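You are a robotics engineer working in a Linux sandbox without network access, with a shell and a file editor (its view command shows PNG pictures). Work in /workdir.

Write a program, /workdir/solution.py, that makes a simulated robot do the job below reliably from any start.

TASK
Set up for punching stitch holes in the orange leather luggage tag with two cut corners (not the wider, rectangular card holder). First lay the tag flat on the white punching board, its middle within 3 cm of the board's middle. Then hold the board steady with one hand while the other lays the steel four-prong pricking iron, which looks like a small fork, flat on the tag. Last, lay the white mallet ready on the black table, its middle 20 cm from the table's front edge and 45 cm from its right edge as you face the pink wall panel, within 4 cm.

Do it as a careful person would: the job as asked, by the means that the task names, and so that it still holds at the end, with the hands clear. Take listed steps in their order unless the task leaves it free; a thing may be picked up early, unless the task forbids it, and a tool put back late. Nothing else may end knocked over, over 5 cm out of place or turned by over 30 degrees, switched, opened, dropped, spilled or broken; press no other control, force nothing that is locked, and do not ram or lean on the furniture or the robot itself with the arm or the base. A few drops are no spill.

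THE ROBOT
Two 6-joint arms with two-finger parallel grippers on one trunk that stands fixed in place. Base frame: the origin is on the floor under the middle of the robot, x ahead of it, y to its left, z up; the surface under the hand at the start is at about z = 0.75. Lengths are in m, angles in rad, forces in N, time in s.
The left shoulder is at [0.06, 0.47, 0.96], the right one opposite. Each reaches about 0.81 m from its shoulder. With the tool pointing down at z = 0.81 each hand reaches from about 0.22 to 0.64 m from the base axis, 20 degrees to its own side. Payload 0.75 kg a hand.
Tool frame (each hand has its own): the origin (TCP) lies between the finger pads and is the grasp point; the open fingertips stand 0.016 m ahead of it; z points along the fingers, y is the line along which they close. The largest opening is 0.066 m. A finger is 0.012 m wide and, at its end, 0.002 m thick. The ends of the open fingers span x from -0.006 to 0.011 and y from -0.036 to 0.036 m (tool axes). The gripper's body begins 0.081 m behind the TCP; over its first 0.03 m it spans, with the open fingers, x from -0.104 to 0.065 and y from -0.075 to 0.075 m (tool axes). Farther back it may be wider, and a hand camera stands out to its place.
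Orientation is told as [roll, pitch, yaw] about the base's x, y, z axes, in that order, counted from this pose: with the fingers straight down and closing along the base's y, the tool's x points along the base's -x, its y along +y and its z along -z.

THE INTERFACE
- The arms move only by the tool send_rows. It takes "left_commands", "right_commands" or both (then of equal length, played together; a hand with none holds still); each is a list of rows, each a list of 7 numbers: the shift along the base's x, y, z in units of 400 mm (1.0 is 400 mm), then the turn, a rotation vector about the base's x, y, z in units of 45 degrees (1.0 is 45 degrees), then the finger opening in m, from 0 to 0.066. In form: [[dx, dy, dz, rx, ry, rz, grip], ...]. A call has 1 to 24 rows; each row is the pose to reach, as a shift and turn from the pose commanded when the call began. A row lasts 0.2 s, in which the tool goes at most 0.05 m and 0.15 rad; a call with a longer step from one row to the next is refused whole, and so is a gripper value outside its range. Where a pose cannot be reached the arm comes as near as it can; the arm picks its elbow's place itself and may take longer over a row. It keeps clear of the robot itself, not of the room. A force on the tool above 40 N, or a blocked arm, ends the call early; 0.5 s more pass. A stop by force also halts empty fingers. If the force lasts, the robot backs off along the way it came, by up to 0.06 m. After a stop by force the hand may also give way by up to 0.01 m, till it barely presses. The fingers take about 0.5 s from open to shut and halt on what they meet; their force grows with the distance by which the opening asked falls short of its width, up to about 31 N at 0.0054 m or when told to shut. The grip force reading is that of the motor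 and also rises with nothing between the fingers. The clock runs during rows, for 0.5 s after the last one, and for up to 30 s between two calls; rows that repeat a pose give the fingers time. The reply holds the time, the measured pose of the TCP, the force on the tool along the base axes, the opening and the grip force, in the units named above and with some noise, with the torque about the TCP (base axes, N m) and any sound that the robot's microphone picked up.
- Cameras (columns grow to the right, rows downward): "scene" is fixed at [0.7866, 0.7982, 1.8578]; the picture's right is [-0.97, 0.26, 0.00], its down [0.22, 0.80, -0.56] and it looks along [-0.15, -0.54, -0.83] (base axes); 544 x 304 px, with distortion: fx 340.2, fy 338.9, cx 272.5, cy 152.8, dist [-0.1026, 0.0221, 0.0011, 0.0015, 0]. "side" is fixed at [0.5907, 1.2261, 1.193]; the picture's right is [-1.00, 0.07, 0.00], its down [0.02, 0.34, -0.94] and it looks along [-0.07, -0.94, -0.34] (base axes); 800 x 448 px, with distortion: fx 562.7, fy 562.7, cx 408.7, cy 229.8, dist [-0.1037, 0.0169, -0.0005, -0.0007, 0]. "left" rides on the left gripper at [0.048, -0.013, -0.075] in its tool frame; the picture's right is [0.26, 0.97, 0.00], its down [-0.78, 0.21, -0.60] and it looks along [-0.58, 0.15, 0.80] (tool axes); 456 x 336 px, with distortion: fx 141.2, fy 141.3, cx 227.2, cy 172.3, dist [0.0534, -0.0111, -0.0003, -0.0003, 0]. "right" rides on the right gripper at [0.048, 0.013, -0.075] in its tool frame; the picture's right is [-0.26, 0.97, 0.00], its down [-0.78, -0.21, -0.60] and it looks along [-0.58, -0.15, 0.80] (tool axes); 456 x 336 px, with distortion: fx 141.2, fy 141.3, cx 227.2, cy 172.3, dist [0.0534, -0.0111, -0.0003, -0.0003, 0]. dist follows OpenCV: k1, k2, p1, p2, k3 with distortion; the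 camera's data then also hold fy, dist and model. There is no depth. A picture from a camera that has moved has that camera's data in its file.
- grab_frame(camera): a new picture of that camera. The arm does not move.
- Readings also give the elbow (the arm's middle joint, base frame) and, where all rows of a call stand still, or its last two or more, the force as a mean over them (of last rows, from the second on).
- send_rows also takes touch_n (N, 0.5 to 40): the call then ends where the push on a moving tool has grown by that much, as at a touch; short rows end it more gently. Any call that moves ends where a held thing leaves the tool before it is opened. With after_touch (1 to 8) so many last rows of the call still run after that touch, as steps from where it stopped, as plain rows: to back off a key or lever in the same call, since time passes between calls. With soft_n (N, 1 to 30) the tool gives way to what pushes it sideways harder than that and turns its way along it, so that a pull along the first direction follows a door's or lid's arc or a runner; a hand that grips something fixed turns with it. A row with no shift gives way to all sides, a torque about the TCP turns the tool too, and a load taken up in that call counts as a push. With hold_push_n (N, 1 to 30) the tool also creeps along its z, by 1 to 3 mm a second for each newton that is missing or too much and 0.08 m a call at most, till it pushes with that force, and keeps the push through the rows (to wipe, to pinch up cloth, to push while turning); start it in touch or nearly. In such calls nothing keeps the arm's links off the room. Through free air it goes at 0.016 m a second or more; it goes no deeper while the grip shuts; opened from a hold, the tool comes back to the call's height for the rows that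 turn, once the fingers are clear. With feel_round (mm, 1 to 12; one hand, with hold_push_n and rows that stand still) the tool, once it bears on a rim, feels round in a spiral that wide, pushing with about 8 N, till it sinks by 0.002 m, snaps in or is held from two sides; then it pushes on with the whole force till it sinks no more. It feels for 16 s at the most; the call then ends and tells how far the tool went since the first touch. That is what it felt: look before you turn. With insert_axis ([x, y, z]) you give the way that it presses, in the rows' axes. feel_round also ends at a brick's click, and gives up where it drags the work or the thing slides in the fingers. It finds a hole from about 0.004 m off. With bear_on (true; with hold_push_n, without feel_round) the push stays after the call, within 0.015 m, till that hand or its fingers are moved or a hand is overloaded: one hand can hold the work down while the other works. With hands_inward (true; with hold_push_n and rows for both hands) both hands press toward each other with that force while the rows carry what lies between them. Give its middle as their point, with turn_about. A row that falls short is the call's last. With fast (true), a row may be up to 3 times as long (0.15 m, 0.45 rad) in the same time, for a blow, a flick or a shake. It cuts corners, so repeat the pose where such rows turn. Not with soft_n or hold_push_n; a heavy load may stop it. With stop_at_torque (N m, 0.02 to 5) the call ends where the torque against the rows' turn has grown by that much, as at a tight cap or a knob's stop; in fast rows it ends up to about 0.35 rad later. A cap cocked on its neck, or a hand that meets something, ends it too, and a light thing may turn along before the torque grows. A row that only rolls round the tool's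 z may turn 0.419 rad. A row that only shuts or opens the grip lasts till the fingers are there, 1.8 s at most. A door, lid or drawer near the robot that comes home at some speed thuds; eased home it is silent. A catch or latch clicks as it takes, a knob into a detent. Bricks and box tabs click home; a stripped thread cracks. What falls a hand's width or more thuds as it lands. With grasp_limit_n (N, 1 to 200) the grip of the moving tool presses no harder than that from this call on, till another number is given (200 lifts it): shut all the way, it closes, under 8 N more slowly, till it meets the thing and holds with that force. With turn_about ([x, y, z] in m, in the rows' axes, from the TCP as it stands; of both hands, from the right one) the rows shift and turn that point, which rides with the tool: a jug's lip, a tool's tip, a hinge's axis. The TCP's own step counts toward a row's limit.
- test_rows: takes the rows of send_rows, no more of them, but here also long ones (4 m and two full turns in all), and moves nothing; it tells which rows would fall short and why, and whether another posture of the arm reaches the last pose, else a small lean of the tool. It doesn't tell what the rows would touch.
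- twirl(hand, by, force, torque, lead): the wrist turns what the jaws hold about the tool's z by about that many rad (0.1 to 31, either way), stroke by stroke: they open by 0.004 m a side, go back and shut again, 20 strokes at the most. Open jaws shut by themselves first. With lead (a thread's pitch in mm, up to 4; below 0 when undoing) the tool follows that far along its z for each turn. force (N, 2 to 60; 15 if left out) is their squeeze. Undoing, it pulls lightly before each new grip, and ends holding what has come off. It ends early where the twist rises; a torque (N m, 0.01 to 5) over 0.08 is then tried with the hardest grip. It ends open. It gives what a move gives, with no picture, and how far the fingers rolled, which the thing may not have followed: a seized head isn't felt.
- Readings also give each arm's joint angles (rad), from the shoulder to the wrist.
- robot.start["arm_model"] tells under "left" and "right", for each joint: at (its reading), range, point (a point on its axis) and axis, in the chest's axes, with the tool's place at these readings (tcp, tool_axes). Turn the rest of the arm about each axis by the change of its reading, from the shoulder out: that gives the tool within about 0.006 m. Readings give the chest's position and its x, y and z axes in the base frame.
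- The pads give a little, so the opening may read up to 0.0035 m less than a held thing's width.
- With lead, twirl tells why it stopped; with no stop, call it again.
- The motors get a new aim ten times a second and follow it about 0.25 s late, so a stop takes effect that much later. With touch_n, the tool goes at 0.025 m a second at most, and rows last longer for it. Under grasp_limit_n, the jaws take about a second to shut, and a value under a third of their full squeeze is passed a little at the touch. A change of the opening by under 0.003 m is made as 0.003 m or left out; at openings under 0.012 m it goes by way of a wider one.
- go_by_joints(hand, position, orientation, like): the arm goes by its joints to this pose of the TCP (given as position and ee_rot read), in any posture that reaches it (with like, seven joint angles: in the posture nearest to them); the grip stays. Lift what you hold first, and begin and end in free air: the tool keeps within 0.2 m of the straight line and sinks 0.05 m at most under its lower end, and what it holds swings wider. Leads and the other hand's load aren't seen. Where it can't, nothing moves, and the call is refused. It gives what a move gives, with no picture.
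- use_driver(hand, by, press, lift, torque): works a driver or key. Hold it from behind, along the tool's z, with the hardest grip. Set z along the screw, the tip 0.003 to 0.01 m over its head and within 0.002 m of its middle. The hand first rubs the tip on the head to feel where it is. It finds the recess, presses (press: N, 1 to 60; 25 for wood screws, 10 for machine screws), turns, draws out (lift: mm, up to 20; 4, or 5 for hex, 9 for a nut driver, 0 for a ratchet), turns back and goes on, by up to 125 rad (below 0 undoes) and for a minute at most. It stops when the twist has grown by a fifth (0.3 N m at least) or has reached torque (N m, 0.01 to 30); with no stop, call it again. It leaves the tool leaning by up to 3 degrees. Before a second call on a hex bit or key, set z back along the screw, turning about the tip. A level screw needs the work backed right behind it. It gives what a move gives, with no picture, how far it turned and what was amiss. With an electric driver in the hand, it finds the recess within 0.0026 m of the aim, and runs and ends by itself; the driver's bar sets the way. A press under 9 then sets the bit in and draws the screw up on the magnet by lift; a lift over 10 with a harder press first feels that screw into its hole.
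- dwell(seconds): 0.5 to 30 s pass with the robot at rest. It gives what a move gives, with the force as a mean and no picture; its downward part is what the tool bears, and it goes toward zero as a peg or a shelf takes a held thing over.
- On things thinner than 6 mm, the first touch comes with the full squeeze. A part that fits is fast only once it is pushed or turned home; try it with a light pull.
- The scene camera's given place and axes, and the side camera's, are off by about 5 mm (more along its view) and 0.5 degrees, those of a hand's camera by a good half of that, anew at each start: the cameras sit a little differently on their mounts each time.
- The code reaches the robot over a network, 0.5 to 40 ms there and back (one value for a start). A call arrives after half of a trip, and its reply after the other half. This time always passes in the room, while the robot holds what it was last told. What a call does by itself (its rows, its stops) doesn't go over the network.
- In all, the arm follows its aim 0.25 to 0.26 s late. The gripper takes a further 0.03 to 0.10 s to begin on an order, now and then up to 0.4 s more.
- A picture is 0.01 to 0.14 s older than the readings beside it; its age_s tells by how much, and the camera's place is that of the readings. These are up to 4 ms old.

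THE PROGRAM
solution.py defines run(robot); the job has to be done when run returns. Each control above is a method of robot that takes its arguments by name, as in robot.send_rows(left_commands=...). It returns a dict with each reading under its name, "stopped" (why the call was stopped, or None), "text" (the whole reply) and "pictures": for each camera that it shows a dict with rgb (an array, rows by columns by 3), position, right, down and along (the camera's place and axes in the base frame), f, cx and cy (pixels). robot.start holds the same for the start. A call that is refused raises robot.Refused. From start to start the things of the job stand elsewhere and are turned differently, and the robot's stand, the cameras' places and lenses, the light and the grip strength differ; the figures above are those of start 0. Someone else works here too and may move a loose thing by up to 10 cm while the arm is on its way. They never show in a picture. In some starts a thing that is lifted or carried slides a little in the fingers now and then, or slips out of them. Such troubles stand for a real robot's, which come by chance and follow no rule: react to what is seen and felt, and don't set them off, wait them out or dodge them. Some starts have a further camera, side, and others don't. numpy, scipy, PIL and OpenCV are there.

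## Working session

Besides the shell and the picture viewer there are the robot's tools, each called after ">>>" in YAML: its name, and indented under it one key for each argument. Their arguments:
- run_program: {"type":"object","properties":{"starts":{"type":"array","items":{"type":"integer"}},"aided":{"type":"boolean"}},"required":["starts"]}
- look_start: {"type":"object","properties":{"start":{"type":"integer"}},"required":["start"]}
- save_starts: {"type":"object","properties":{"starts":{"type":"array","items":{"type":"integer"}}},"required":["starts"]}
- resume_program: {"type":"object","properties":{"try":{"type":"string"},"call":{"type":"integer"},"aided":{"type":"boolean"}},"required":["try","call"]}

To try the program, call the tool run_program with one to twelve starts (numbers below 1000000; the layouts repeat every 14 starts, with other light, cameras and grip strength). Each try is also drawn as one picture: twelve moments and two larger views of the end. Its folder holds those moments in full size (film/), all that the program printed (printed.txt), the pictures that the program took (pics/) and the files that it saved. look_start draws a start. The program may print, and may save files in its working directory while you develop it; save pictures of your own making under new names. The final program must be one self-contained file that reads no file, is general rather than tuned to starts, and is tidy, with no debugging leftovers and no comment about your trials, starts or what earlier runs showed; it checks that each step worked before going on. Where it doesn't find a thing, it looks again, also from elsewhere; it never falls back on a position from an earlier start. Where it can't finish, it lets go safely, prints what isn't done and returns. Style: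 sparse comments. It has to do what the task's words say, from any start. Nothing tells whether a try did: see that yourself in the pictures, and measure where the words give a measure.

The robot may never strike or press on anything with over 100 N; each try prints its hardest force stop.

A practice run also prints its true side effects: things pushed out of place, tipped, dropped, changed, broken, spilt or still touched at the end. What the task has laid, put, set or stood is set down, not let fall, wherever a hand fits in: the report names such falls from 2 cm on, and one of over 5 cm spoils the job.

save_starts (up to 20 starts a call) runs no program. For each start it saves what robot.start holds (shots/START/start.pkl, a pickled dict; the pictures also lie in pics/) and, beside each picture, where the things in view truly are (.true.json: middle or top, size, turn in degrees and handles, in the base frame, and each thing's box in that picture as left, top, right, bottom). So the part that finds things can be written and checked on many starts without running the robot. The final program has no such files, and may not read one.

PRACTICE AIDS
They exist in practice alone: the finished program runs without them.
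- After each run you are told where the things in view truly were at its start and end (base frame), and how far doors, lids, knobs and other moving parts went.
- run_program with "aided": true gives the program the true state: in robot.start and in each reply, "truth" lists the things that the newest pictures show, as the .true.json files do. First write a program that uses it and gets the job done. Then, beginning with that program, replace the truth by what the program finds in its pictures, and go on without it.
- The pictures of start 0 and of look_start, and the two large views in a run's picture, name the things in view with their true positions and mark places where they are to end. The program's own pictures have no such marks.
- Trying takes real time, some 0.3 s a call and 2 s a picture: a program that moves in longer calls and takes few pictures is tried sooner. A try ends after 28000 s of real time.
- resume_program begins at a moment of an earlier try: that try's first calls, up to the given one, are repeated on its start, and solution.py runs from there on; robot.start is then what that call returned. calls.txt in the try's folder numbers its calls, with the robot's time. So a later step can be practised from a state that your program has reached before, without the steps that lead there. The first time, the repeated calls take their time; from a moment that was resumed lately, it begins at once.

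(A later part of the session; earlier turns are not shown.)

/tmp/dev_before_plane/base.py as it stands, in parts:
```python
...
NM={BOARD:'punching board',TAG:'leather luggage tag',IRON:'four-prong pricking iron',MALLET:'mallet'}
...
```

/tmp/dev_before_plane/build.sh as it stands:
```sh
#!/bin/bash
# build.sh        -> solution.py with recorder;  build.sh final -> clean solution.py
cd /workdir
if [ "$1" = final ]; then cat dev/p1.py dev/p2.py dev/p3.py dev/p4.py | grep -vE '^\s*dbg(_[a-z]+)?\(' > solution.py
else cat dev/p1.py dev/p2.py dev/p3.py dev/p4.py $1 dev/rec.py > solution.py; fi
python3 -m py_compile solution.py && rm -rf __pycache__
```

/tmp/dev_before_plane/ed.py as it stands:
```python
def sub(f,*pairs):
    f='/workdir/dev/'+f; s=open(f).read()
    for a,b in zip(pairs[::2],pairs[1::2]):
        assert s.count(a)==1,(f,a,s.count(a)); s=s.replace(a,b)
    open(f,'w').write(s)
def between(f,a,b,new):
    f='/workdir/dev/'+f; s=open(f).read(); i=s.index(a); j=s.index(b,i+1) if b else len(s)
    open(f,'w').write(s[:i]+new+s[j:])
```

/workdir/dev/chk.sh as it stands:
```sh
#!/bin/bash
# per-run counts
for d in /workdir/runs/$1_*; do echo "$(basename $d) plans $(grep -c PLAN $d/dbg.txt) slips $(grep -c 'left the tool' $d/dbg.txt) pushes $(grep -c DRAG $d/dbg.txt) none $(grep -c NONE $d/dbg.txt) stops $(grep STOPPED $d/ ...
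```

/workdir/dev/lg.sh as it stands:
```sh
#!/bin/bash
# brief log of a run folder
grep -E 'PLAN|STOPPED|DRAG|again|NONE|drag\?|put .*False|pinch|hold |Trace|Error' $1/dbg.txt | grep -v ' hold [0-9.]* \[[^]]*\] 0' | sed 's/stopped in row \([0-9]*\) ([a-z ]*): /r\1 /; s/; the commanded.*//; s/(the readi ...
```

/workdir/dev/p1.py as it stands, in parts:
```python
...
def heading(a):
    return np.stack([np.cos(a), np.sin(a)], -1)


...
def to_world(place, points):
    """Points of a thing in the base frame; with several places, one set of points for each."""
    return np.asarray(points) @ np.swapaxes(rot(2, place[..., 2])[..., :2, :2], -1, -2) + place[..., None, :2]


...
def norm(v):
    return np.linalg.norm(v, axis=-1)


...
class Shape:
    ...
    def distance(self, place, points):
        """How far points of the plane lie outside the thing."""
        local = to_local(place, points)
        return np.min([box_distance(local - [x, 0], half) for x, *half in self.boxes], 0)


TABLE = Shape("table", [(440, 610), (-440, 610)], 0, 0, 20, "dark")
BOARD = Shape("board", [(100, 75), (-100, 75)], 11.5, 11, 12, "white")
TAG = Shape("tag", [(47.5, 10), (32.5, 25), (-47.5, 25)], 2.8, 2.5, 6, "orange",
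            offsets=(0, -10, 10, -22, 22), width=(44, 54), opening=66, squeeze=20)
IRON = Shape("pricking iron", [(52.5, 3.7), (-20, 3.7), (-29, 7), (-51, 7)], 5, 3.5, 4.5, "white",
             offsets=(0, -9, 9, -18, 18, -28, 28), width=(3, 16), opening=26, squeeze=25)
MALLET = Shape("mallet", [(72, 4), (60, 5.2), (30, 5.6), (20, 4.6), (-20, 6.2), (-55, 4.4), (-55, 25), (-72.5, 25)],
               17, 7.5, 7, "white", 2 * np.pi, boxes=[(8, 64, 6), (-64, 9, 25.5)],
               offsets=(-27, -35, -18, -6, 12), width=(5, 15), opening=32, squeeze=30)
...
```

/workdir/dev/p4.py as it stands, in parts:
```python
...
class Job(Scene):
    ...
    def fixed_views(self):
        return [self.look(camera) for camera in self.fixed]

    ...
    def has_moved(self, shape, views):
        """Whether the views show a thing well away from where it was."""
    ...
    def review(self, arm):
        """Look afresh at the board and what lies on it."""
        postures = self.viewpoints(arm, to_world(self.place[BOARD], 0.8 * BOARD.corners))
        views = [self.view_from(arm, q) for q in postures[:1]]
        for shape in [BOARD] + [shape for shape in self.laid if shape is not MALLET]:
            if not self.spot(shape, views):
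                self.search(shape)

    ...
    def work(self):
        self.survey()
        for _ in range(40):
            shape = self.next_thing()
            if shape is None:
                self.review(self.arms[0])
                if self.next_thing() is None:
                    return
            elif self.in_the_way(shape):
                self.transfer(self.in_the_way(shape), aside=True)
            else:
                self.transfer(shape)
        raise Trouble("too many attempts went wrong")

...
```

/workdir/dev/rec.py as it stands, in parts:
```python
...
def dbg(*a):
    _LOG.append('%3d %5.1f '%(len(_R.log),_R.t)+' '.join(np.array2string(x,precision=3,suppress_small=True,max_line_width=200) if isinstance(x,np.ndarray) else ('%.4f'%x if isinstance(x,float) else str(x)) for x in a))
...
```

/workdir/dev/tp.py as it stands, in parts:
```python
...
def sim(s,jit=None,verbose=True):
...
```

>>> run_program:
  starts: [27,28,29,30,31,32,33,35,49,41]

```text
start 27: the program ran to its end; ended at 351 s after 229 calls; force stops 0; side effects: none; picture: runs/015_start27/film.png
truly, at the start (base frame, m): leather luggage tag middle [0.339, -0.217, 0.751], turned 0.0 degrees; punching board top [0.276, 0.036, 0.761], turned -172.0 degrees; punching board middle [0.276, 0.036, 0.756], turned -82.0 degrees; four-prong pricking iron middle [0.24, 0.323, 0.752], turned 85.0 degrees; mallet middle [0.37, 0.235, 0.757], turned 97.0 degrees; black work table top [0.56, 0.008, 0.75], turned -90.0 degrees; leather card holder middle [0.606, 0.118, 0.751], turned -69.0 degrees; clear ruler middle [0.6, 0.212, 0.752], turned 151.0 degrees; pencil middle [0.624, -0.088, 0.754], turned -176.0 degrees; thread reel middle [0.685, -0.143, 0.765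], turned -115.0 degrees; lining cloth middle [0.602, 0.344, 0.756], its own corners [[0.44, 0.526, 0.75], [0.411, 0.37, 0.75], [0.672, 0.162, 0.751], [0.767, 0.365, 0.756]], 100% lying open; metal bowl middle [0.62, -0.368, 0.771], turned -90.0 degrees
truly, at the end (base frame, m): leather luggage tag middle [0.279, 0.04, 0.763], turned 98.0 degrees; punching board top [0.278, 0.039, 0.761], turned -172.0 degrees; punching board middle [0.278, 0.039, 0.756], turned -82.0 degrees; four-prong pricking iron middle [0.279, 0.038, 0.767], turned 86.0 degrees; mallet middle [0.315, -0.158, 0.757], turned -61.0 degrees; black work table top [0.56, 0.008, 0.75], turned -90.0 degrees; double-sided tape roll middle [0.541, 0.456, 0.758], turned -90.0 degrees; lining cloth middle [0.602, 0.344, 0.756], its own corners [[0.44, 0.526, 0.75], [0.411, 0.37, 0.75], [0.672, 0.162, 0.751], [0.767, 0.365, 0.756]], 100% lying open; metal bowl middle [0.62, -0.368, 0.771], turned -90.0 degrees; clear ruler middle [0.6, 0.212, 0.752], turned 151.0 degrees
The tag, the pricking iron and the mallet are laid out.

start 28: the program ran to its end; ended at 241 s after 153 calls; force stops 0; side effects: none; picture: runs/015_start28/film.png
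truly, at the start (base frame, m): leather luggage tag middle [0.329, -0.167, 0.751], turned 0.0 degrees; punching board top [0.416, 0.014, 0.761], turned 96.0 degrees; punching board middle [0.416, 0.014, 0.756], turned -174.0 degrees; four-prong pricking iron middle [0.373, 0.188, 0.752], turned -24.0 degrees; mallet middle [0.59, 0.178, 0.757], turned 31.0 degrees; black work table top [0.71, 0.008, 0.75], turned -90.0 degrees; metal bowl middle [0.77, -0.368, 0.771], turned -90.0 degrees; pencil middle [0.774, -0.088, 0.754], turned -176.0 degrees
truly, at the end (base frame, m): leather luggage tag middle [0.415, 0.018, 0.763], turned 7.0 degrees; punching board top [0.419, 0.015, 0.761], turned 96.0 degrees; punching board middle [0.419, 0.015, 0.756], turned -174.0 degrees; four-prong pricking iron middle [0.41, 0.016, 0.767], turned -174.0 degrees; mallet middle [0.471, -0.158, 0.757], turned -75.0 degrees; black work table top [0.71, 0.008, 0.75], turned -90.0 degrees; double-sided tape roll middle [0.691, 0.456, 0.758], turned -90.0 degrees
The tag, the pricking iron and the mallet are laid out.

start 29: the program ran to its end; ended at 314 s after 208 calls; force stops 0; side effects: none; picture: runs/015_start29/film.png
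truly, at the start (base frame, m): leather luggage tag middle [0.284, -0.183, 0.751], turned 0.0 degrees; punching board top [0.417, 0.012, 0.761], turned 85.0 degrees; punching board middle [0.417, 0.012, 0.756], turned 175.0 degrees; four-prong pricking iron middle [0.377, 0.138, 0.752], turned 2.0 degrees; mallet middle [0.261, 0.245, 0.757], turned 168.0 degrees; black work table top [0.61, 0.008, 0.75], turned -90.0 degrees; leather card holder middle [0.656, 0.117, 0.751], turned -69.0 degrees; clear ruler middle [0.65, 0.212, 0.752], turned 151.0 degrees; pencil middle [0.674, -0.088, 0.754], turned -176.0 degrees; metal bowl middle [0.67, -0.368, 0.771], turned -90.0 degrees; lining cloth middle [0.652, 0.344, 0.756], its own corners [[0.49, 0.526, 0.75], [0.461, 0.37, 0.75], [0.722, 0.162, 0.751], [0.818, 0.365, 0.756]], 100% lying open; thread reel middle [0.735, -0.143, 0.765], turned -115.0 degrees; double-sided tape roll middle [0.591, 0.456, 0.758], turned -90.0 degrees
truly, at the end (base frame, m): leather luggage tag middle [0.418, 0.015, 0.763], turned -19.0 degrees; punching board top [0.42, 0.014, 0.761], turned 86.0 degrees; punching board middle [0.42, 0.014, 0.756], turned 176.0 degrees; four-prong pricking iron middle [0.416, 0.012, 0.767], turned -20.0 degrees; mallet middle [0.369, -0.157, 0.757], turned -149.0 degrees; black work table top [0.61, 0.008, 0.75], turned -90.0 degrees; double-sided tape roll middle [0.591, 0.456, 0.758], turned -90.0 degrees; lining cloth middle [0.652, 0.344, 0.756], its own corners [[0.49, 0.526, 0.75], [0.461, 0.37, 0.75], [0.722, 0.162, 0.751], [0.818, 0.365, 0.756]], 100% lying open; metal bowl middle [0.67, -0.368, 0.771], turned -90.0 degrees; clear ruler middle [0.65, 0.212, 0.752], turned 151.0 degrees
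The tag, the pricking iron and the mallet are laid out.

start 30: the program ran to its end; ended at 230 s after 154 calls; force stops 0; side effects: none; picture: runs/015_start30/film.png
truly, at the start (base frame, m): leather luggage tag middle [0.386, -0.234, 0.751], turned 0.0 degrees; punching board top [0.453, -0.025, 0.761], turned 92.0 degrees; punching board middle [0.453, -0.025, 0.756], turned -178.0 degrees; four-prong pricking iron middle [0.367, 0.098, 0.752], turned -19.0 degrees; mallet middle [0.372, 0.253, 0.757], turned 170.0 degrees; black work table top [0.66, -0.042, 0.75], turned -90.0 degrees; metal bowl middle [0.72, -0.418, 0.771], turned -90.0 degrees; pencil middle [0.724, -0.138, 0.754], turned -176.0 degrees; clear ruler middle [0.7, 0.162, 0.752], turned 151.0 degrees; leather card holder middle [0.706, 0.067, 0.751], turned -69.0 degrees
truly, at the end (base frame, m): leather luggage tag middle [0.453, -0.026, 0.763], turned -74.0 degrees; punching board top [0.454, -0.023, 0.761], turned 91.0 degrees; punching board middle [0.454, -0.023, 0.756], turned -179.0 degrees; four-prong pricking iron middle [0.449, -0.025, 0.767], turned -73.0 degrees; mallet middle [0.417, -0.199, 0.757], turned 75.0 degrees; black work table top [0.66, -0.042, 0.75], turned -90.0 degrees; double-sided tape roll middle [0.641, 0.406, 0.758], turned -90.0 degrees; lining cloth middle [0.702, 0.294, 0.756], its own corners [[0.54, 0.476, 0.75], [0.511, 0.32, 0.75], [0.772, 0.112, 0.751], [0.868, 0.315, 0.756]], 100% lying open; metal bowl middle [0.72, -0.418, 0.771], turned -90.0 degrees
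The tag, the pricking iron and the mallet are laid out.

start 31: the program ran to its end; ended at 271 s after 165 calls; force stops 0; side effects: none; picture: runs/015_start31/film.png
truly, at the start (base frame, m): leather luggage tag middle [0.291, -0.188, 0.751], turned 0.0 degrees; punching board top [0.312, 0.074, 0.761], turned -100.0 degrees; punching board middle [0.312, 0.074, 0.756], turned -10.0 degrees; four-prong pricking iron middle [0.306, 0.254, 0.752], turned -45.0 degrees; mallet middle [0.36, 0.458, 0.757], turned 40.0 degrees; black work table top [0.61, 0.058, 0.75], turned -90.0 degrees; clear ruler middle [0.65, 0.262, 0.752], turned 151.0 degrees; leather card holder middle [0.656, 0.167, 0.751], turned -69.0 degrees; lining cloth middle [0.652, 0.394, 0.756], its own corners [[0.49, 0.576, 0.75], [0.461, 0.42, 0.75], [0.722, 0.212, 0.751], [0.818, 0.415, 0.756]], 100% lying open; double-sided tape roll middle [0.591, 0.506, 0.758], turned -90.0 degrees; pencil middle [0.674, -0.038, 0.754], turned -176.0 degrees
truly, at the end (base frame, m): leather luggage tag middle [0.31, 0.071, 0.763], turned -70.0 degrees; punching board top [0.313, 0.076, 0.761], turned -100.0 degrees; punching board middle [0.313, 0.076, 0.756], turned -10.0 degrees; four-prong pricking iron middle [0.311, 0.062, 0.767], turned -82.0 degrees; mallet middle [0.373, -0.106, 0.757], turned 149.0 degrees; black work table top [0.61, 0.058, 0.75], turned -90.0 degrees; double-sided tape roll middle [0.591, 0.506, 0.758], turned -90.0 degrees; lining cloth middle [0.652, 0.394, 0.756], its own corners [[0.49, 0.576, 0.75], [0.461, 0.42, 0.75], [0.722, 0.212, 0.751], [0.818, 0.415, 0.756]], 100% lying open; clear ruler middle [0.65, 0.262, 0.752], turned 151.0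 degrees; metal bowl middle [0.67, -0.318, 0.771], turned -90.0 degrees
The tag, the pricking iron and the mallet are laid out.

start 32: the program ran to its end; ended at 242 s after 151 calls; force stops 0; side effects: none; picture: runs/015_start32/film.png
truly, at the start (base frame, m): leather luggage tag middle [0.403, -0.131, 0.751], turned 0.0 degrees; punching board top [0.37, 0.01, 0.761], turned -90.0 degrees; punching board middle [0.37, 0.01, 0.756], turned 0.0 degrees; four-prong pricking iron middle [0.223, 0.184, 0.752], turned 5.0 degrees; mallet middle [0.295, 0.304, 0.757], turned -173.0 degrees; black work table top [0.61, 0.008, 0.75], turned -90.0 degrees; clear ruler middle [0.65, 0.212, 0.752], turned 151.0 degrees; lining cloth middle [0.652, 0.344, 0.756], its own corners [[0.49, 0.526, 0.75], [0.461, 0.37, 0.75], [0.722, 0.162, 0.751], [0.817, 0.365, 0.756]], 100% lying open; leather card holder middle [0.656, 0.118, 0.751], turned -69.0 degrees; double-sided tape roll middle [0.591, 0.456, 0.758], turned -90.0 degrees; pencil middle [0.674, -0.088, 0.754], turned -176.0 degrees
truly, at the end (base frame, m): leather luggage tag middle [0.366, 0.013, 0.763], turned 1.0 degrees; punching board top [0.372, 0.012, 0.761], turned -90.0 degrees; punching board middle [0.372, 0.012, 0.756], turned 0.0 degrees; four-prong pricking iron middle [0.365, 0.012, 0.767], turned -179.0 degrees; mallet middle [0.371, -0.153, 0.757], turned 135.0 degrees; black work table top [0.61, 0.008, 0.75], turned -90.0 degrees; double-sided tape roll middle [0.591, 0.456, 0.758], turned -90.0 degrees; lining cloth middle [0.652, 0.344, 0.756], its own corners [[0.49, 0.526, 0.75], [0.461, 0.37, 0.75], [0.722, 0.162, 0.751], [0.817, 0.365, 0.756]], 100%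 lying open; metal bowl middle [0.67, -0.368, 0.771], turned -90.0 degrees; clear ruler middle [0.65, 0.212, 0.752], turned 151.0 degrees
The tag, the pricking iron and the mallet are laid out.

start 33: the program ran to its end; ended at 252 s after 163 calls; force stops 0; side effects: none; picture: runs/015_start33/film.png
truly, at the start (base frame, m): leather luggage tag middle [0.273, -0.334, 0.751], turned 0.0 degrees; punching board top [0.348, -0.042, 0.761], turned -90.0 degrees; punching board middle [0.348, -0.042, 0.756], turned 0.0 degrees; four-prong pricking iron middle [0.308, 0.107, 0.752], turned 27.0 degrees; mallet middle [0.555, 0.101, 0.757], turned -23.0 degrees; black work table top [0.66, -0.042, 0.75], turned -90.0 degrees; leather card holder middle [0.706, 0.067, 0.751], turned -69.0 degrees; clear ruler middle [0.7, 0.162, 0.752], turned 151.0 degrees
truly, at the end (base frame, m): leather luggage tag middle [0.347, -0.042, 0.763], turned -30.0 degrees; punching board top [0.347, -0.043, 0.761], turned -89.0 degrees; punching board middle [0.347, -0.043, 0.756], turned 1.0 degrees; four-prong pricking iron middle [0.342, -0.044, 0.767], turned -31.0 degrees; mallet middle [0.413, -0.2, 0.757], turned -15.0 degrees; black work table top [0.66, -0.042, 0.75], turned -90.0 degrees; double-sided tape roll middle [0.641, 0.406, 0.758], turned -90.0 degrees; lining cloth middle [0.702, 0.294, 0.756], its own corners [[0.54, 0.476, 0.75], [0.511, 0.32, 0.75], [0.772, 0.112, 0.751], [0.868, 0.315, 0.756]], 100% lying open; metal bowl middle [0.72, -0.418, 0.771], turned -90.0 degrees
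The tag, the pricking iron and the mallet are laid out.

start 35: the program ran to its end; ended at 299 s after 190 calls; force stops 0; side effects: none; picture: runs/015_start35/film.png
truly, at the start (base frame, m): leather luggage tag middle [0.491, -0.264, 0.751], turned 0.0 degrees; punching board top [0.496, 0.026, 0.761], turned 95.0 degrees; punching board middle [0.496, 0.026, 0.756], turned -175.0 degrees; four-prong pricking iron middle [0.297, 0.057, 0.752], turned -76.0 degrees; mallet middle [0.391, 0.258, 0.757], turned 19.0 degrees; black work table top [0.71, 0.008, 0.75], turned -90.0 degrees
truly, at the end (base frame, m): leather luggage tag middle [0.497, 0.025, 0.763], turned 140.0 degrees; punching board top [0.499, 0.029, 0.761], turned 95.0 degrees; punching board middle [0.499, 0.029, 0.756], turned -175.0 degrees; four-prong pricking iron middle [0.49, 0.024, 0.767], turned -41.0 degrees; mallet middle [0.47, -0.153, 0.757], turned 76.0 degrees; black work table top [0.71, 0.008, 0.75], turned -90.0 degrees; double-sided tape roll middle [0.691, 0.456, 0.758], turned -90.0 degrees
The tag, the pricking iron and the mallet are laid out.

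start 49: the program ran to its end; ended at 337 s after 243 calls; force stops 0; side effects: none; picture: runs/015_start49/film.png
truly, at the start (base frame, m): leather luggage tag middle [0.491, -0.264, 0.751], turned 0.0 degrees; punching board top [0.496, 0.026, 0.761], turned 95.0 degrees; punching board middle [0.496, 0.026, 0.756], turned -175.0 degrees; four-prong pricking iron middle [0.297, 0.057, 0.752], turned -76.0 degrees; mallet middle [0.391, 0.258, 0.757], turned 19.0 degrees; black work table top [0.71, 0.008, 0.75], turned -90.0 degrees
truly, at the end (base frame, m): leather luggage tag middle [0.496, 0.029, 0.763], turned 35.0 degrees; punching board top [0.5, 0.025, 0.761], turned 95.0 degrees; punching board middle [0.5, 0.025, 0.756], turned -175.0 degrees; four-prong pricking iron middle [0.49, 0.027, 0.767], turned -145.0 degrees; mallet middle [0.468, -0.155, 0.757], turned 76.0 degrees; black work table top [0.71, 0.008, 0.75], turned -90.0 degrees; double-sided tape roll middle [0.691, 0.456, 0.758], turned -90.0 degrees
The tag, the pricking iron and the mallet are laid out.

start 41: the program ran to its end; ended at 233 s after 147 calls; force stops 0; side effects: none; picture: runs/015_start41/film.png
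truly, at the start (base frame, m): leather luggage tag middle [0.339, -0.217, 0.751], turned 0.0 degrees; punching board top [0.276, 0.036, 0.761], turned -172.0 degrees; punching board middle [0.276, 0.036, 0.756], turned -82.0 degrees; four-prong pricking iron middle [0.24, 0.323, 0.752], turned 85.0 degrees; mallet middle [0.37, 0.235, 0.757], turned 97.0 degrees; black work table top [0.56, 0.008, 0.75], turned -90.0 degrees; clear ruler middle [0.6, 0.212, 0.752], turned 151.0 degrees; leather card holder middle [0.606, 0.117, 0.751], turned -69.0 degrees; tape backing scrap middle [0.588, -0.101, 0.75], its own corners [[0.571, -0.099, 0.75], [0.573, -0.108, 0.75], [0.602, -0.103, 0.75], [0.6, -0.096, 0.75]], 100% lying open; lining cloth middle [0.602, 0.344, 0.756], its own corners [[0.44, 0.526, 0.75], [0.411, 0.37, 0.75], [0.672, 0.162, 0.751], [0.768, 0.365, 0.756]], 100% lying open; pencil middle [0.624, -0.088, 0.754], turned -176.0 degrees; double-sided tape roll middle [0.541, 0.456, 0.758], turned -90.0 degrees; metal bowl middle [0.62, -0.368, 0.771], turned -90.0 degrees; thread reel middle [0.685, -0.143, 0.765], turned -115.0 degrees; knotted trimming middle [0.681, -0.106, 0.752], turned -90.0 degrees
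truly, at the end (base frame, m): leather luggage tag middle [0.278, 0.04, 0.763], turned 83.0 degrees; punching board top [0.277, 0.038, 0.761], turned -172.0 degrees; punching board middle [0.277, 0.038, 0.756], turned -82.0 degrees; four-prong pricking iron middle [0.277, 0.036, 0.767], turned 82.0 degrees; mallet middle [0.311, -0.15, 0.757], turned -61.0 degrees; black work table top [0.56, 0.008, 0.75], turned -90.0 degrees; double-sided tape roll middle [0.541, 0.456, 0.758], turned -90.0 degrees; lining cloth middle [0.602, 0.344, 0.756], its own corners [[0.44, 0.526, 0.75], [0.411, 0.37, 0.75], [0.672, 0.162, 0.751], [0.768, 0.365, 0.756]], 100% lying open; metal bowl middle [0.62, -0.368, 0.771], turned -90.0 degrees; clear ruler middle [0.6, 0.212, 0.752], turned 151.0 degrees
The tag, the pricking iron and the mallet are laid out.
```

```bash
/workdir/dev/chk.sh 015
```

```text
015_start27 plans 7 slips 3 pushes 1 none 0 stops 0 pinches 7 lifts 6 
015_start28 plans 4 slips 0 pushes 0 none 0 stops 0 pinches 4 lifts 4 
015_start29 plans 7 slips 2 pushes 0 none 1 stops 0 pinches 6 lifts 6 
015_start30 plans 4 slips 0 pushes 0 none 0 stops 0 pinches 4 lifts 4 
015_start31 plans 5 slips 0 pushes 0 none 1 stops 0 pinches 4 lifts 4 
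015_start32 plans 4 slips 0 pushes 0 none 0 stops 0 pinches 4 lifts 4 
015_start33 plans 5 slips 0 pushes 0 none 1 stops 0 pinches 4 lifts 4 
015_start35 plans 6 slips 1 pushes 0 none 0 stops 0 pinches 6 lifts 6 
015_start41 plans 3 slips 0 pushes 1 none 1 stops 0 pinches 3 lifts 3 
015_start49 plans 8 slips 4 pushes 1 none 0 stops 0 pinches 8 lifts 8 
```

```bash
cd /workdir && ls runs | tail -3 && for d in runs/011_* runs/015_*; do echo -n "$(basename $d):$(ls $d/pics | grep -c 'side') "; done; echo; for s in shots/*; do echo -n "$(basename $s):$(ls $s/pics | grep -c 'side.png') "; done; echo; for s in 27 49 41; do echo "-- $s"; dev/lg.sh runs/015_start$s | grep -E 'DRAG|STOPPED|drag|NONE|False$' | grep -v PLAN; grep -E 'pressed|dragged' runs/015_start$s/dbg.txt; done; grep -h 'gone?' runs/015_*/dbg.txt | cut -c1-90 | head -14
```

```text
015_start35
015_start41
015_start49
011_start20:12 011_start21:22 011_start22:14 011_start23:12 011_start24:12 011_start25:12 011_start26:12 015_start27:18 015_start28:12 015_start29:16 015_start30:12 015_start31:12 015_start32:12 015_start33:12 015_start35:14 015_start41:12 015_start49:20 
0:1 1:1 10:1 11:1 12:1 13:1 14:1 15:1 16:1 17:1 18:1 19:1 2:1 3:1 4:1 5:1 6:1 7:1 8:1 9:1 
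-- 27
 51  96.0 STOPPED right r5 the held thing left the tool
 51  96.0 put 0.0000 False
 71 120.6 STOPPED right r12 the held thing left the tool
 71 120.6 put 0.0000 False
 93 146.9 STOPPED right r1 the held thing left the tool
 95 150.0 put 0.0000 False
141 218.3 drag? inf 0.3364
154 238.5 DRAG iron left [0.246 0.322 0.769 0.    0.233 0.   ] [ 0.028 -0.011  0.     0.     0.     0.   ] 0.0000 0.0004
155 239.8 pressed [ 0.243 -0.222  0.54 ] [ 2.3 -0.6  8.3]
157 243.8 dragged [ 2.742 -1.201  0.513] [-13.6   7.3  13.9]
-- 49
 49  86.8 STOPPED right r10 the held thing left the tool
 49  86.8 put 0.0133 False
 66 106.9 STOPPED right r6 the held thing left the tool
 66 106.9 put 0.0084 False
 85 128.9 STOPPED right r11 the held thing left the tool
 85 128.9 put 0.0000 False
 99 147.1 DRAG tag right [ 0.477 -0.096  0.766  0.    -0.15   0.419] None 0.0660 0.0018
122 171.5 STOPPED right r1 the held thing left the tool
122 171.5 put 0.0255 False
-- 41
  0   0.0 spot board NONE
 63 110.6 drag? inf 0.3369
 75 125.7 DRAG iron left [0.244 0.32  0.769 0.    0.233 0.   ] [ 0.028 -0.011  0.     0.     0.     0.   ] 0.0000 0.0015
 76 127.0 pressed [-1.409  0.781  1.666] [-6.4  4.6 11.2]
 78 131.1 dragged [ 5.409 -3.349  1.472] [-12.8   7.   11.1]
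190 280.7 gone? ('side', array([0.   , 0.005, 0.032]), np.float64(0.6), np.float64(1.0))
 90 138.2 gone? ('right', array([ 0.003, -0.   ,  0.01 ]), np.float64(0.56), np.float64(0.
141 211.1 gone? ('right', array([3.000e-03, 4.000e-03, 6.303e+00]), np.float64(0.6), np.fl
 87 124.0 gone? ('right', array([4.000e-03, 1.000e-03, 6.277e+00]), np.float64(0.7), np.fl
100 161.9 gone? ('left', array([-0.000e+00,  2.000e-03,  6.286e+00]), np.float64(0.66), np
 89 136.6 gone? None
 99 154.4 gone? ('left', array([4.000e-03, 1.000e-03, 6.287e+00]), np.float64(0.73), np.fl
108 172.0 gone? ('left', array([6.000e-03, 0.000e+00, 6.294e+00]), np.float64(0.73), np.fl
109 163.6 gone? ('left', array([0.001, 0.003, 0.012]), np.float64(0.61), np.float64(0.51))
178 237.0 gone? ('right', array([ 0.003, -0.002, -0.008]), np.float64(0.61), np.float64(0.
```

View /workdir/runs/015_start49/film.png

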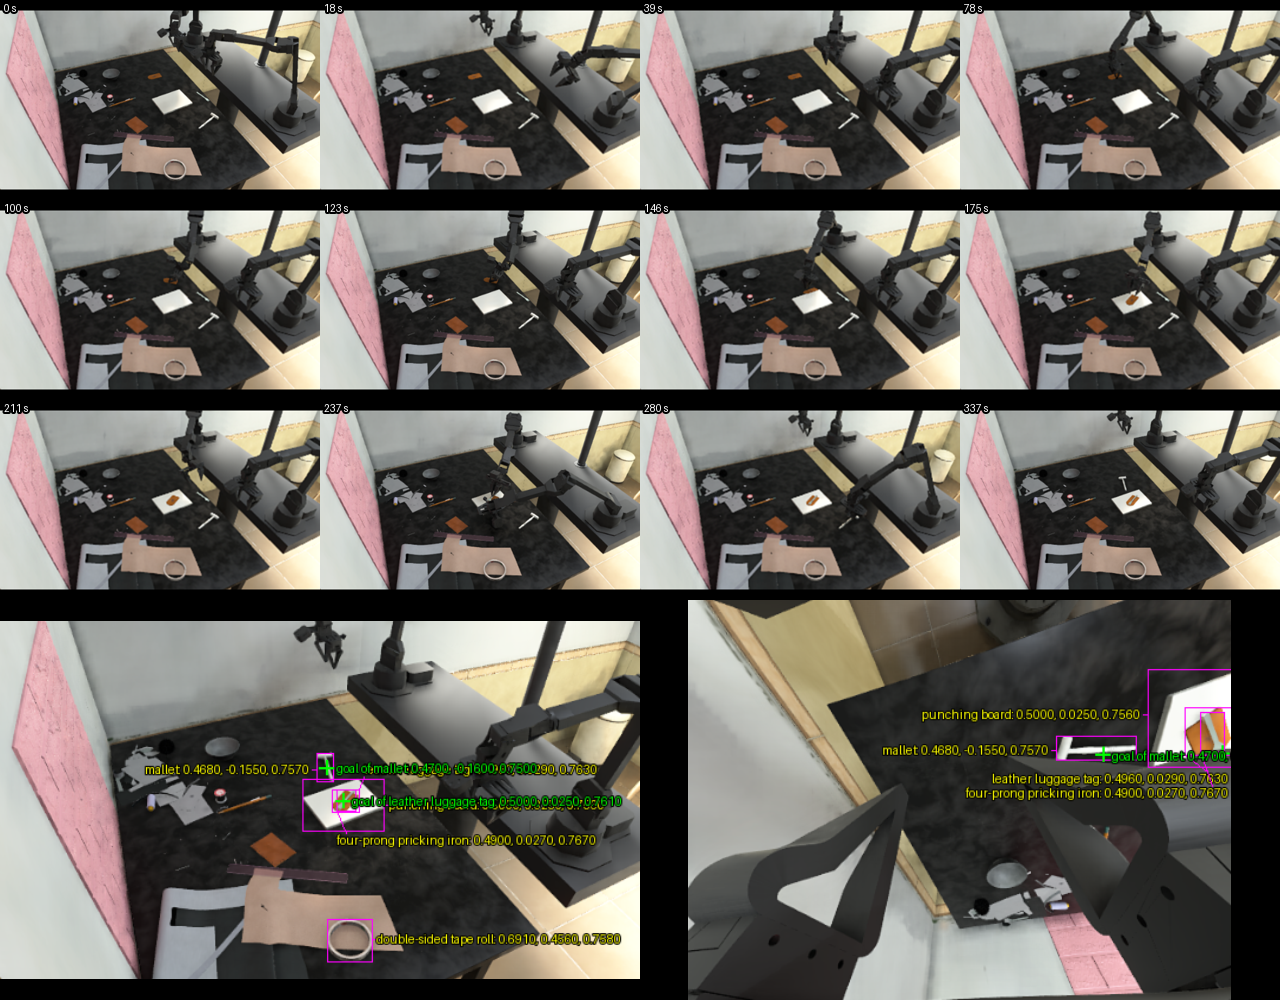

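```bash
cd /workdir/dev && export OMP_NUM_THREADS=1 OPENBLAS_NUM_THREADS=1 && cat > e5.py <<'E'
from ed import *
sub('p4.py','''                self.review(self.arms[0])
''','''                self.review(self.arms[0])
                self.has_moved(MALLET, self.fixed_views())
''')
E
python3 e5.py && cat > x6.py <<'E'

# no side camera; the first tag is laid off-centre and found out only after the iron; one forced turn-back
_init6=Job.__init__
def _i(self,robot):
    _init6(self,robot); self.fixed=[c for c in self.fixed if c.name=='scene']; self.fool=True; self.turned=False
Job.__init__=_i
_goals=Job.goals
def _g(self,shape):
    g=_goals(self,shape)
    if shape is TAG and self.fool: g[:,:2]+=0.034*heading(self.place[BOARD][2]+(0 if self.place[BOARD][0]>.4 else np.pi/2))*(-1 if self.place[BOARD][0]>.4 and np.cos(self.place[BOARD][2])>0 else 1)
    return g
Job.goals=_g
_in=Job.in_place
def _p(self,shape):
    if IRON in self.laid and self.fool: self.fool=False; dbg('UNFOOLED')
    if shape is TAG and self.fool: return norm(self.place[TAG][:2]-self.place[BOARD][:2])<.05
    return _in(self,shape)
Job.in_place=_p
_gone=Job.tag_has_gone
def _t(self):
    r=_gone(self)
    if not self.fool and not self.turned: self.turned=True; dbg('FORCED TURN'); return True
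    return r
Job.tag_has_gone=_t
E
./build.sh dev/x6.py; cat > tj.py <<'E'
from tp import *
import traceback
seed=int(sys.argv[1]); rng=np.random.default_rng(seed); nb=0
def jit(S):
    for sh in rng.permutation(4)[:3]:
        sh=list(NM)[sh]
        for _ in range(200):
            p=S.place[sh]+np.r_[heading(rng.uniform(0,7))*rng.uniform(0,.1 if sh is not BOARD else .05),rng.uniform(-3.2,3.2) if sh in(IRON,MALLET) else rng.uniform(-.3,.3)]
            o=to_world(p,sh.points)
            if TABLE.distance(S.table,o).max()<-.01 and o[:,0].min()>.195 and all(x.distance(q,o).min()>.006 and sh.distance(p,to_world(q,x.points)).min()>.006 for x,q in S.place.items() if x is not sh): S.place[sh]=p; break
    global P; P={k.name:v.round(3) for k,v in S.place.items()}
for n in range(int(sys.argv[2])):
    try: bad=sim(n%14,jit,False)
    except Exception: traceback.print_exc(); bad=True
    if bad: nb+=1; print('    ',P,flush=True)
print('bad',nb)
E
(python3 tj.py 1 70 > /tmp/tj1.txt 2>&1 &) ; echo started
```

```text
started
```

>>> run_program:
  starts: [56,59,62,66]
  aided: true

```text
start 56: the program ran to its end; ended at 418 s after 280 calls; force stops 0; side effects: none; picture: runs/016_start56/film.png
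truly, at the start (base frame, m): leather luggage tag middle [0.329, -0.167, 0.751], turned 0.0 degrees; punching board top [0.416, 0.014, 0.761], turned 96.0 degrees; punching board middle [0.416, 0.014, 0.756], turned -174.0 degrees; four-prong pricking iron middle [0.373, 0.188, 0.752], turned -24.0 degrees; mallet middle [0.59, 0.178, 0.757], turned 31.0 degrees; black work table top [0.71, 0.008, 0.75], turned -90.0 degrees; clear ruler middle [0.75, 0.212, 0.752], turned 151.0 degrees; leather card holder middle [0.756, 0.117, 0.751], turned -69.0 degrees
truly, at the end (base frame, m): leather luggage tag middle [0.423, 0.016, 0.763], turned -8.0 degrees; punching board top [0.423, 0.02, 0.761], turned 98.0 degrees; punching board middle [0.423, 0.02, 0.756], turned -172.0 degrees; four-prong pricking iron middle [0.423, 0.013, 0.767], turned 171.0 degrees; mallet middle [0.47, -0.157, 0.757], turned -75.0 degrees; black work table top [0.71, 0.008, 0.75], turned -90.0 degrees; double-sided tape roll middle [0.691, 0.456, 0.758], turned -90.0 degrees
The tag, the pricking iron and the mallet are laid out.

start 59: the program ran to its end; ended at 566 s after 376 calls; force stops 0; side effects: none; picture: runs/016_start59/film.png
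truly, at the start (base frame, m): leather luggage tag middle [0.291, -0.188, 0.751], turned 0.0 degrees; punching board top [0.312, 0.074, 0.761], turned -100.0 degrees; punching board middle [0.312, 0.074, 0.756], turned -10.0 degrees; four-prong pricking iron middle [0.306, 0.254, 0.752], turned -45.0 degrees; mallet middle [0.36, 0.458, 0.757], turned 40.0 degrees; black work table top [0.61, 0.058, 0.75], turned -90.0 degrees; clear ruler middle [0.65, 0.262, 0.752], turned 151.0 degrees; pencil middle [0.674, -0.038, 0.754], turned -176.0 degrees; leather card holder middle [0.656, 0.167, 0.751], turned -69.0 degrees; lining cloth middle [0.652, 0.394, 0.756], its own corners [[0.49, 0.576, 0.75], [0.461, 0.42, 0.75], [0.722, 0.212, 0.751], [0.818, 0.415, 0.756]], 100% lying open
truly, at the end (base frame, m): leather luggage tag middle [0.316, 0.082, 0.763], turned -7.0 degrees; punching board top [0.316, 0.083, 0.761], turned -98.0 degrees; punching board middle [0.316, 0.083, 0.756], turned -8.0 degrees; four-prong pricking iron middle [0.317, 0.078, 0.767], turned 172.0 degrees; mallet middle [0.369, -0.109, 0.757], turned -89.0 degrees; black work table top [0.61, 0.058, 0.75], turned -90.0 degrees; double-sided tape roll middle [0.591, 0.506, 0.758], turned -90.0 degrees; lining cloth middle [0.652, 0.394, 0.756], its own corners [[0.49, 0.576, 0.75], [0.461, 0.42, 0.75], [0.722, 0.212, 0.751], [0.818, 0.415, 0.756]], 100% lying open; clear ruler middle [0.65, 0.262, 0.752], turned 151.0 degrees; metal bowl middle [0.67, -0.318, 0.771], turned -90.0 degrees
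The tag, the pricking iron and the mallet are laid out.

start 62: the program ran to its end; ended at 499 s after 347 calls; force stops 0; side effects: none; picture: runs/016_start62/film.png
truly, at the start (base frame, m): leather luggage tag middle [0.371, -0.175, 0.751], turned 0.0 degrees; punching board top [0.426, 0.008, 0.761], turned 86.0 degrees; punching board middle [0.426, 0.008, 0.756], turned 176.0 degrees; four-prong pricking iron middle [0.38, 0.17, 0.752], turned 97.0 degrees; mallet middle [0.349, 0.317, 0.757], turned 142.0 degrees; black work table top [0.61, 0.008, 0.75], turned -90.0 degrees; clear ruler middle [0.65, 0.212, 0.752], turned 151.0 degrees; leather card holder middle [0.656, 0.117, 0.751], turned -69.0 degrees; pencil middle [0.674, -0.088, 0.754], turned -176.0 degrees; lining cloth middle [0.652, 0.344, 0.756], its own corners [[0.49, 0.526, 0.75], [0.461, 0.37, 0.75], [0.722, 0.162, 0.751], [0.818, 0.365, 0.756]], 100% lying open; double-sided tape roll middle [0.591, 0.456, 0.758], turned -90.0 degrees; metal bowl middle [0.67, -0.368, 0.771], turned -90.0 degrees; thread reel middle [0.735, -0.143, 0.765], turned -115.0 degrees
truly, at the end (base frame, m): leather luggage tag middle [0.433, 0.013, 0.763], turned -17.0 degrees; punching board top [0.433, 0.011, 0.761], turned 88.0 degrees; punching board middle [0.433, 0.011, 0.756], turned 178.0 degrees; four-prong pricking iron middle [0.432, 0.011, 0.767], turned -18.0 degrees; mallet middle [0.37, -0.154, 0.757], turned 46.0 degrees; black work table top [0.61, 0.008, 0.75], turned -90.0 degrees; double-sided tape roll middle [0.591, 0.456, 0.758], turned -90.0 degrees; lining cloth middle [0.652, 0.344, 0.756], its own corners [[0.49, 0.526, 0.75], [0.461, 0.37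, 0.75], [0.722, 0.162, 0.751], [0.818, 0.365, 0.756]], 100% lying open; metal bowl middle [0.67, -0.368, 0.771], turned -90.0 degrees; clear ruler middle [0.65, 0.212, 0.752], turned 151.0 degrees
The tag, the pricking iron and the mallet are laid out.

start 66: the program ran to its end; ended at 973 s after 664 calls; force stops 0; side effects: none; picture: runs/016_start66/film.png
truly, at the start (base frame, m): leather luggage tag middle [0.316, -0.275, 0.751], turned 0.0 degrees; punching board top [0.334, -0.035, 0.761], turned -94.0 degrees; punching board middle [0.334, -0.035, 0.756], turned -4.0 degrees; four-prong pricking iron middle [0.398, 0.099, 0.752], turned 44.0 degrees; mallet middle [0.277, 0.146, 0.757], turned 122.0 degrees; black work table top [0.61, -0.042, 0.75], turned -90.0 degrees; clear ruler middle [0.65, 0.162, 0.752], turned 151.0 degrees; leather card holder middle [0.656, 0.067, 0.751], turned -69.0 degrees; lining cloth middle [0.652, 0.294, 0.756], its own corners [[0.49, 0.476, 0.75], [0.461, 0.32, 0.75], [0.722, 0.112, 0.751], [0.818, 0.315, 0.756]], 100% lying open; pencil middle [0.674, -0.138, 0.754], turned -176.0 degrees; double-sided tape roll middle [0.591, 0.406, 0.758], turned -90.0 degrees; metal bowl middle [0.67, -0.418, 0.771], turned -90.0 degrees
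truly, at the end (base frame, m): leather luggage tag middle [0.34, -0.038, 0.763], turned -5.0 degrees; punching board top [0.339, -0.038, 0.761], turned -94.0 degrees; punching board middle [0.339, -0.038, 0.756], turned -4.0 degrees; four-prong pricking iron middle [0.337, -0.034, 0.767], turned -4.0 degrees; mallet middle [0.375, -0.199, 0.757], turned 45.0 degrees; black work table top [0.61, -0.042, 0.75], turned -90.0 degrees; double-sided tape roll middle [0.591, 0.406, 0.758], turned -90.0 degrees; lining cloth middle [0.652, 0.294, 0.756], its own corners [[0.49, 0.476, 0.75], [0.461, 0.32, 0.75], [0.722, 0.112, 0.751], [0.818, 0.315, 0.756]], 100% lying open; metal bowl middle [0.67, -0.418, 0.771], turned -90.0 degrees
Stopped: too many attempts went wrong
Not done: the mallet has not been laid at its place on the table.
```

```bash
cd /workdir; dev/chk.sh 016; for d in runs/016_*; do echo "-- $d"; grep -E 'PLAN|UNFOOL|FORCED|STOPPED|DRAG|NONE|Error| table ' $d/dbg.txt | sed 's/stopped in row \([0-9]*\) ([a-z ]*): /r\1 /; s/; the commanded.*//; s/pricking //' | cut -c1-100; done; cat /tmp/tj1.txt | cut -c1-260
```

```text
016_start56 plans 8 slips 0 pushes 0 none 0 stops 0 pinches 8 lifts 8 
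016_start59 plans 13 slips 3 pushes 0 none 0 stops 0 pinches 11 lifts 11 
016_start62 plans 12 slips 1 pushes 0 none 1 stops 0 pinches 10 lifts 10 
016_start66 plans 29 slips 0 pushes 0 none 12 stops 0 pinches 18 lifts 18 
-- runs/016_start56
 33  52.3 table [0.712 0.005 0.   ] [np.int64(38), np.int64(39), np.int64(44), np.int64(33)]
 33  52.3 PLAN tag right [ 0.   0.  -0.3] [0.383 0.012 0.101 0.761 0.144] True
 56  98.9 PLAN iron left [ 0.    0.   -0.15] [0.382 0.014 0.117 0.764 0.   ] True
 94 149.1 UNFOOLED
 94 149.1 PLAN iron left [ 0.    0.   -0.15] [0.437 0.185 3.491 0.75  0.   ] False
117 186.4 PLAN tag left [ 0.   0.  -0.3] [0.421 0.017 6.134 0.761 0.   ] True
142 219.9 PLAN iron left [0.  0.  0.3] [0.421 0.016 2.981 0.764 0.   ] True
170 254.7 FORCED TURN
187 282.5 PLAN iron left [0.  0.  0.3] [0.425 0.017 2.988 0.764 0.   ] True
229 342.9 PLAN mallet left [-0.018  0.    -0.6  ] [ 0.337 -0.165  4.887  0.75   0.058] False
251 375.7 PLAN mallet right [-0.027  0.     0.   ] [ 0.472 -0.155  4.974  0.75   0.   ] True
-- runs/016_start59
 34  56.7 table [0.613 0.059 0.   ] [np.int64(47), np.int64(39), np.int64(44), np.int64(35)]
 34  56.7 PLAN tag right [ 0.    0.   -0.15] [0.307 0.04  6.632 0.761 0.075] True
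 57 103.9 PLAN iron left [0.   0.   0.15] [0.304 0.04  3.492 0.764 0.   ] True
 65 117.7 PLAN iron left [0.   0.   0.15] [0.304 0.04  3.492 0.764 0.   ] True
 69 122.1 PLAN iron left [0.   0.   0.15] [0.304 0.04  3.492 0.764 0.   ] True
 93 151.7 STOPPED left r10 the held thing left the tool
102 169.1 PLAN iron left [0.   0.   0.15] [0.302 0.042 3.502 0.764 0.   ] True
143 228.3 UNFOOLED
143 228.3 PLAN iron left [0.    3.142 0.   ] [0.438 0.235 4.189 0.75  0.   ] False
166 262.6 PLAN tag left [0. 0. 0.] [0.314 0.078 6.13  0.761 0.   ] True
191 294.7 PLAN iron left [0.   0.   0.15] [0.313 0.077 2.992 0.764 0.   ] True
217 325.5 FORCED TURN
232 349.6 PLAN iron left [0.   0.   0.15] [0.314 0.08  3.003 0.764 0.   ] True
255 377.4 STOPPED left r7 the held thing left the tool
264 393.9 PLAN iron left [0.   0.   0.15] [0.315 0.08  3.008 0.764 0.   ] True
306 451.9 PLAN mallet left [-0.027  3.142 -0.3  ] [ 0.288 -0.04   2.793  0.75   0.   ] False
332 492.8 PLAN mallet right [-0.027  0.     0.   ] [ 0.373 -0.101  2.618  0.75   0.   ] True
346 517.4 STOPPED right r11 the held thing left the tool
350 522.6 PLAN mallet right [-0.027  3.142  0.15 ] [ 0.373 -0.101  4.712  0.75   0.032] True
-- runs/016_start62
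 33  54.6 table [0.608 0.006 0.   ] [np.int64(46), np.int64(9), np.int64(44), np.int64(36)]
 33  54.6 PLAN tag right [ 0.   0.  -0.3] [0.389 0.009 6.212 0.761 0.141] True
 38  77.8 spot tag NONE
 42  83.4 PLAN tag right [ 0.    0.   -0.45] [0.389 0.009 6.212 0.761 0.141] True
 65 113.8 PLAN iron left [0.    3.142 0.3  ] [ 0.386  0.011 -0.065  0.764  0.   ] True
109 175.7 UNFOOLED
109 175.7 PLAN iron left [ 0.   0.  -0.3] [0.433 0.21  1.047 0.75  0.   ] False
132 212.5 PLAN tag left [ 0.   0.  -0.3] [0.427 0.01  5.957 0.761 0.   ] True
146 229.9 STOPPED left r5 the held thing left the tool
150 235.1 PLAN tag left [ 0.   0.  -0.3] [0.427 0.01  5.957 0.761 0.   ] True
175 262.8 PLAN iron left [0.    3.142 0.3  ] [ 0.426  0.011 -0.326  0.764  0.   ] True
203 298.0 FORCED TURN
219 325.4 PLAN iron left [0.    3.142 0.3  ] [ 0.428  0.013 -0.32   0.764  0.   ] True
262 383.1 PLAN mallet left [-0.027  3.142  0.   ] [0.283 0.035 1.396 0.75  0.   ] False
286 416.7 PLAN mallet right [-0.027  0.     0.   ] [ 0.368 -0.154  0.785  0.75   0.   ] True
315 457.6 PLAN mallet right [-0.027  0.     0.15 ] [ 0.368 -0.154  2.88   0.75   0.   ] True
319 465.6 PLAN mallet right [-0.027  0.     0.   ] [ 0.368 -0.154  0.785  0.75   0.   ] True
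-- runs/016_start66
 36  57.3 spot board NONE
 72 115.8 table [ 0.614 -0.034  0.   ] [np.int64(33), np.int64(0), np.int64(33), np.int64(24)]
 72 115.8 PLAN tag right [0.    3.142 0.   ] [ 0.327 -0.063  6.228  0.761  0.01 ] True
 97 163.8 PLAN iron left [ 0.    0.   -0.45] [ 0.324 -0.063 -0.06   0.764  0.   ] True
134 214.7 UNFOOLED
134 214.7 PLAN iron right [0. 0. 0.] [ 0.314 -0.215  4.887  0.75   0.   ] False
157 249.4 PLAN tag right [0. 0. 0.] [ 0.335 -0.029  6.228  0.761  0.   ] True
163 258.9 spot tag NONE
167 266.2 PLAN tag right [ 0.    0.   -0.15] [ 0.335 -0.029  6.228  0.761  0.   ] True
191 296.4 PLAN iron right [0.    3.142 0.15 ] [ 0.333 -0.027 -0.049  0.764  0.   ] True
217 330.1 FORCED TURN
233 356.4 PLAN iron right [0.    3.142 0.15 ] [ 0.335 -0.029 -0.055  0.764  0.   ] True
274 414.1 PLAN mallet left [-0.027  3.142  0.   ] [0.264 0.16  1.745 0.75  0.   ] False
299 446.7 PLAN mallet right [-0.027  0.    -0.45 ] [ 0.374 -0.194  2.356  0.75   0.   ] True
325 487.9 PLAN mallet right [-0.027  0.     0.   ] [ 0.374 -0.194  2.618  0.75   0.   ] True
329 497.8 spot mallet NONE
331 500.6 PLAN mallet right [-0.027  0.     0.   ] [ 0.374 -0.194  2.356  0.75   0.   ] True
357 532.6 PLAN mallet right [-0.027  0.     0.   ] [ 0.374 -0.194  2.618  0.75   0.   ] True
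361 542.5 spot mallet NONE
363 545.3 PLAN mallet right [-0.027  3.142  0.   ] [ 0.374 -0.194  2.356  0.75   0.   ] True
391 578.9 PLAN mallet right [-0.027  0.     0.   ] [ 0.374 -0.194  2.618  0.75   0.   ] True
395 588.9 spot mallet NONE
398 598.6 PLAN mallet right [-0.027  0.     0.   ] [ 0.374 -0.194  2.356  0.75   0.   ] True
426 639.3 PLAN mallet right [-0.027  0.     0.   ] [ 0.374 -0.194  2.618  0.75   0.   ] True
430 648.9 spot mallet NONE
432 651.5 PLAN mallet right [-0.027  0.     0.   ] [ 0.374 -0.194  2.356  0.75   0.   ] True
460 685.5 PLAN mallet right [-0.027  0.     0.   ] [ 0.374 -0.194  2.356  0.75   0.   ] True
464 696.1 spot mallet NONE
466 699.5 PLAN mallet right [-0.027  0.     0.   ] [ 0.374 -0.194  2.356  0.75   0.   ] True
493 733.4 PLAN mallet right [-0.027  3.142  0.   ] [ 0.374 -0.194  2.356  0.75   0.   ] True
497 741.5 spot mallet NONE
500 747.8 PLAN mallet right [-0.027  3.142  0.   ] [ 0.374 -0.194  2.356  0.75   0.   ] True
527 781.1 PLAN mallet right [-0.027  0.     0.   ] [ 0.374 -0.194  2.618  0.75   0.   ] True
532 791.9 spot mallet NONE
534 794.5 PLAN mallet right [-0.027  0.     0.   ] [ 0.374 -0.194  2.356  0.75   0.   ] True
562 827.4 PLAN mallet right [-0.027  0.     0.   ] [ 0.374 -0.194  2.356  0.75   0.   ] True
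566 837.5 spot mallet NONE
568 841.7 PLAN mallet right [-0.027  0.     0.   ] [ 0.374 -0.194  2.356  0.75   0.   ] True
596 877.2 PLAN mallet right [-0.027  0.     0.   ] [ 0.374 -0.194  2.618  0.75   0.   ] True
600 887.4 spot mallet NONE
602 890.1 PLAN mallet right [-0.027  0.     0.15 ] [ 0.374 -0.194  0.785  0.75   0.006] True
630 925.8 PLAN mallet right [-0.027  0.     0.   ] [ 0.374 -0.194  0.785  0.75   0.   ] True
634 934.6 spot mallet NONE
636 938.0 PLAN mallet right [-0.027  0.     0.   ] [ 0.374 -0.194  0.785  0.75   0.   ] True
bad 0
```

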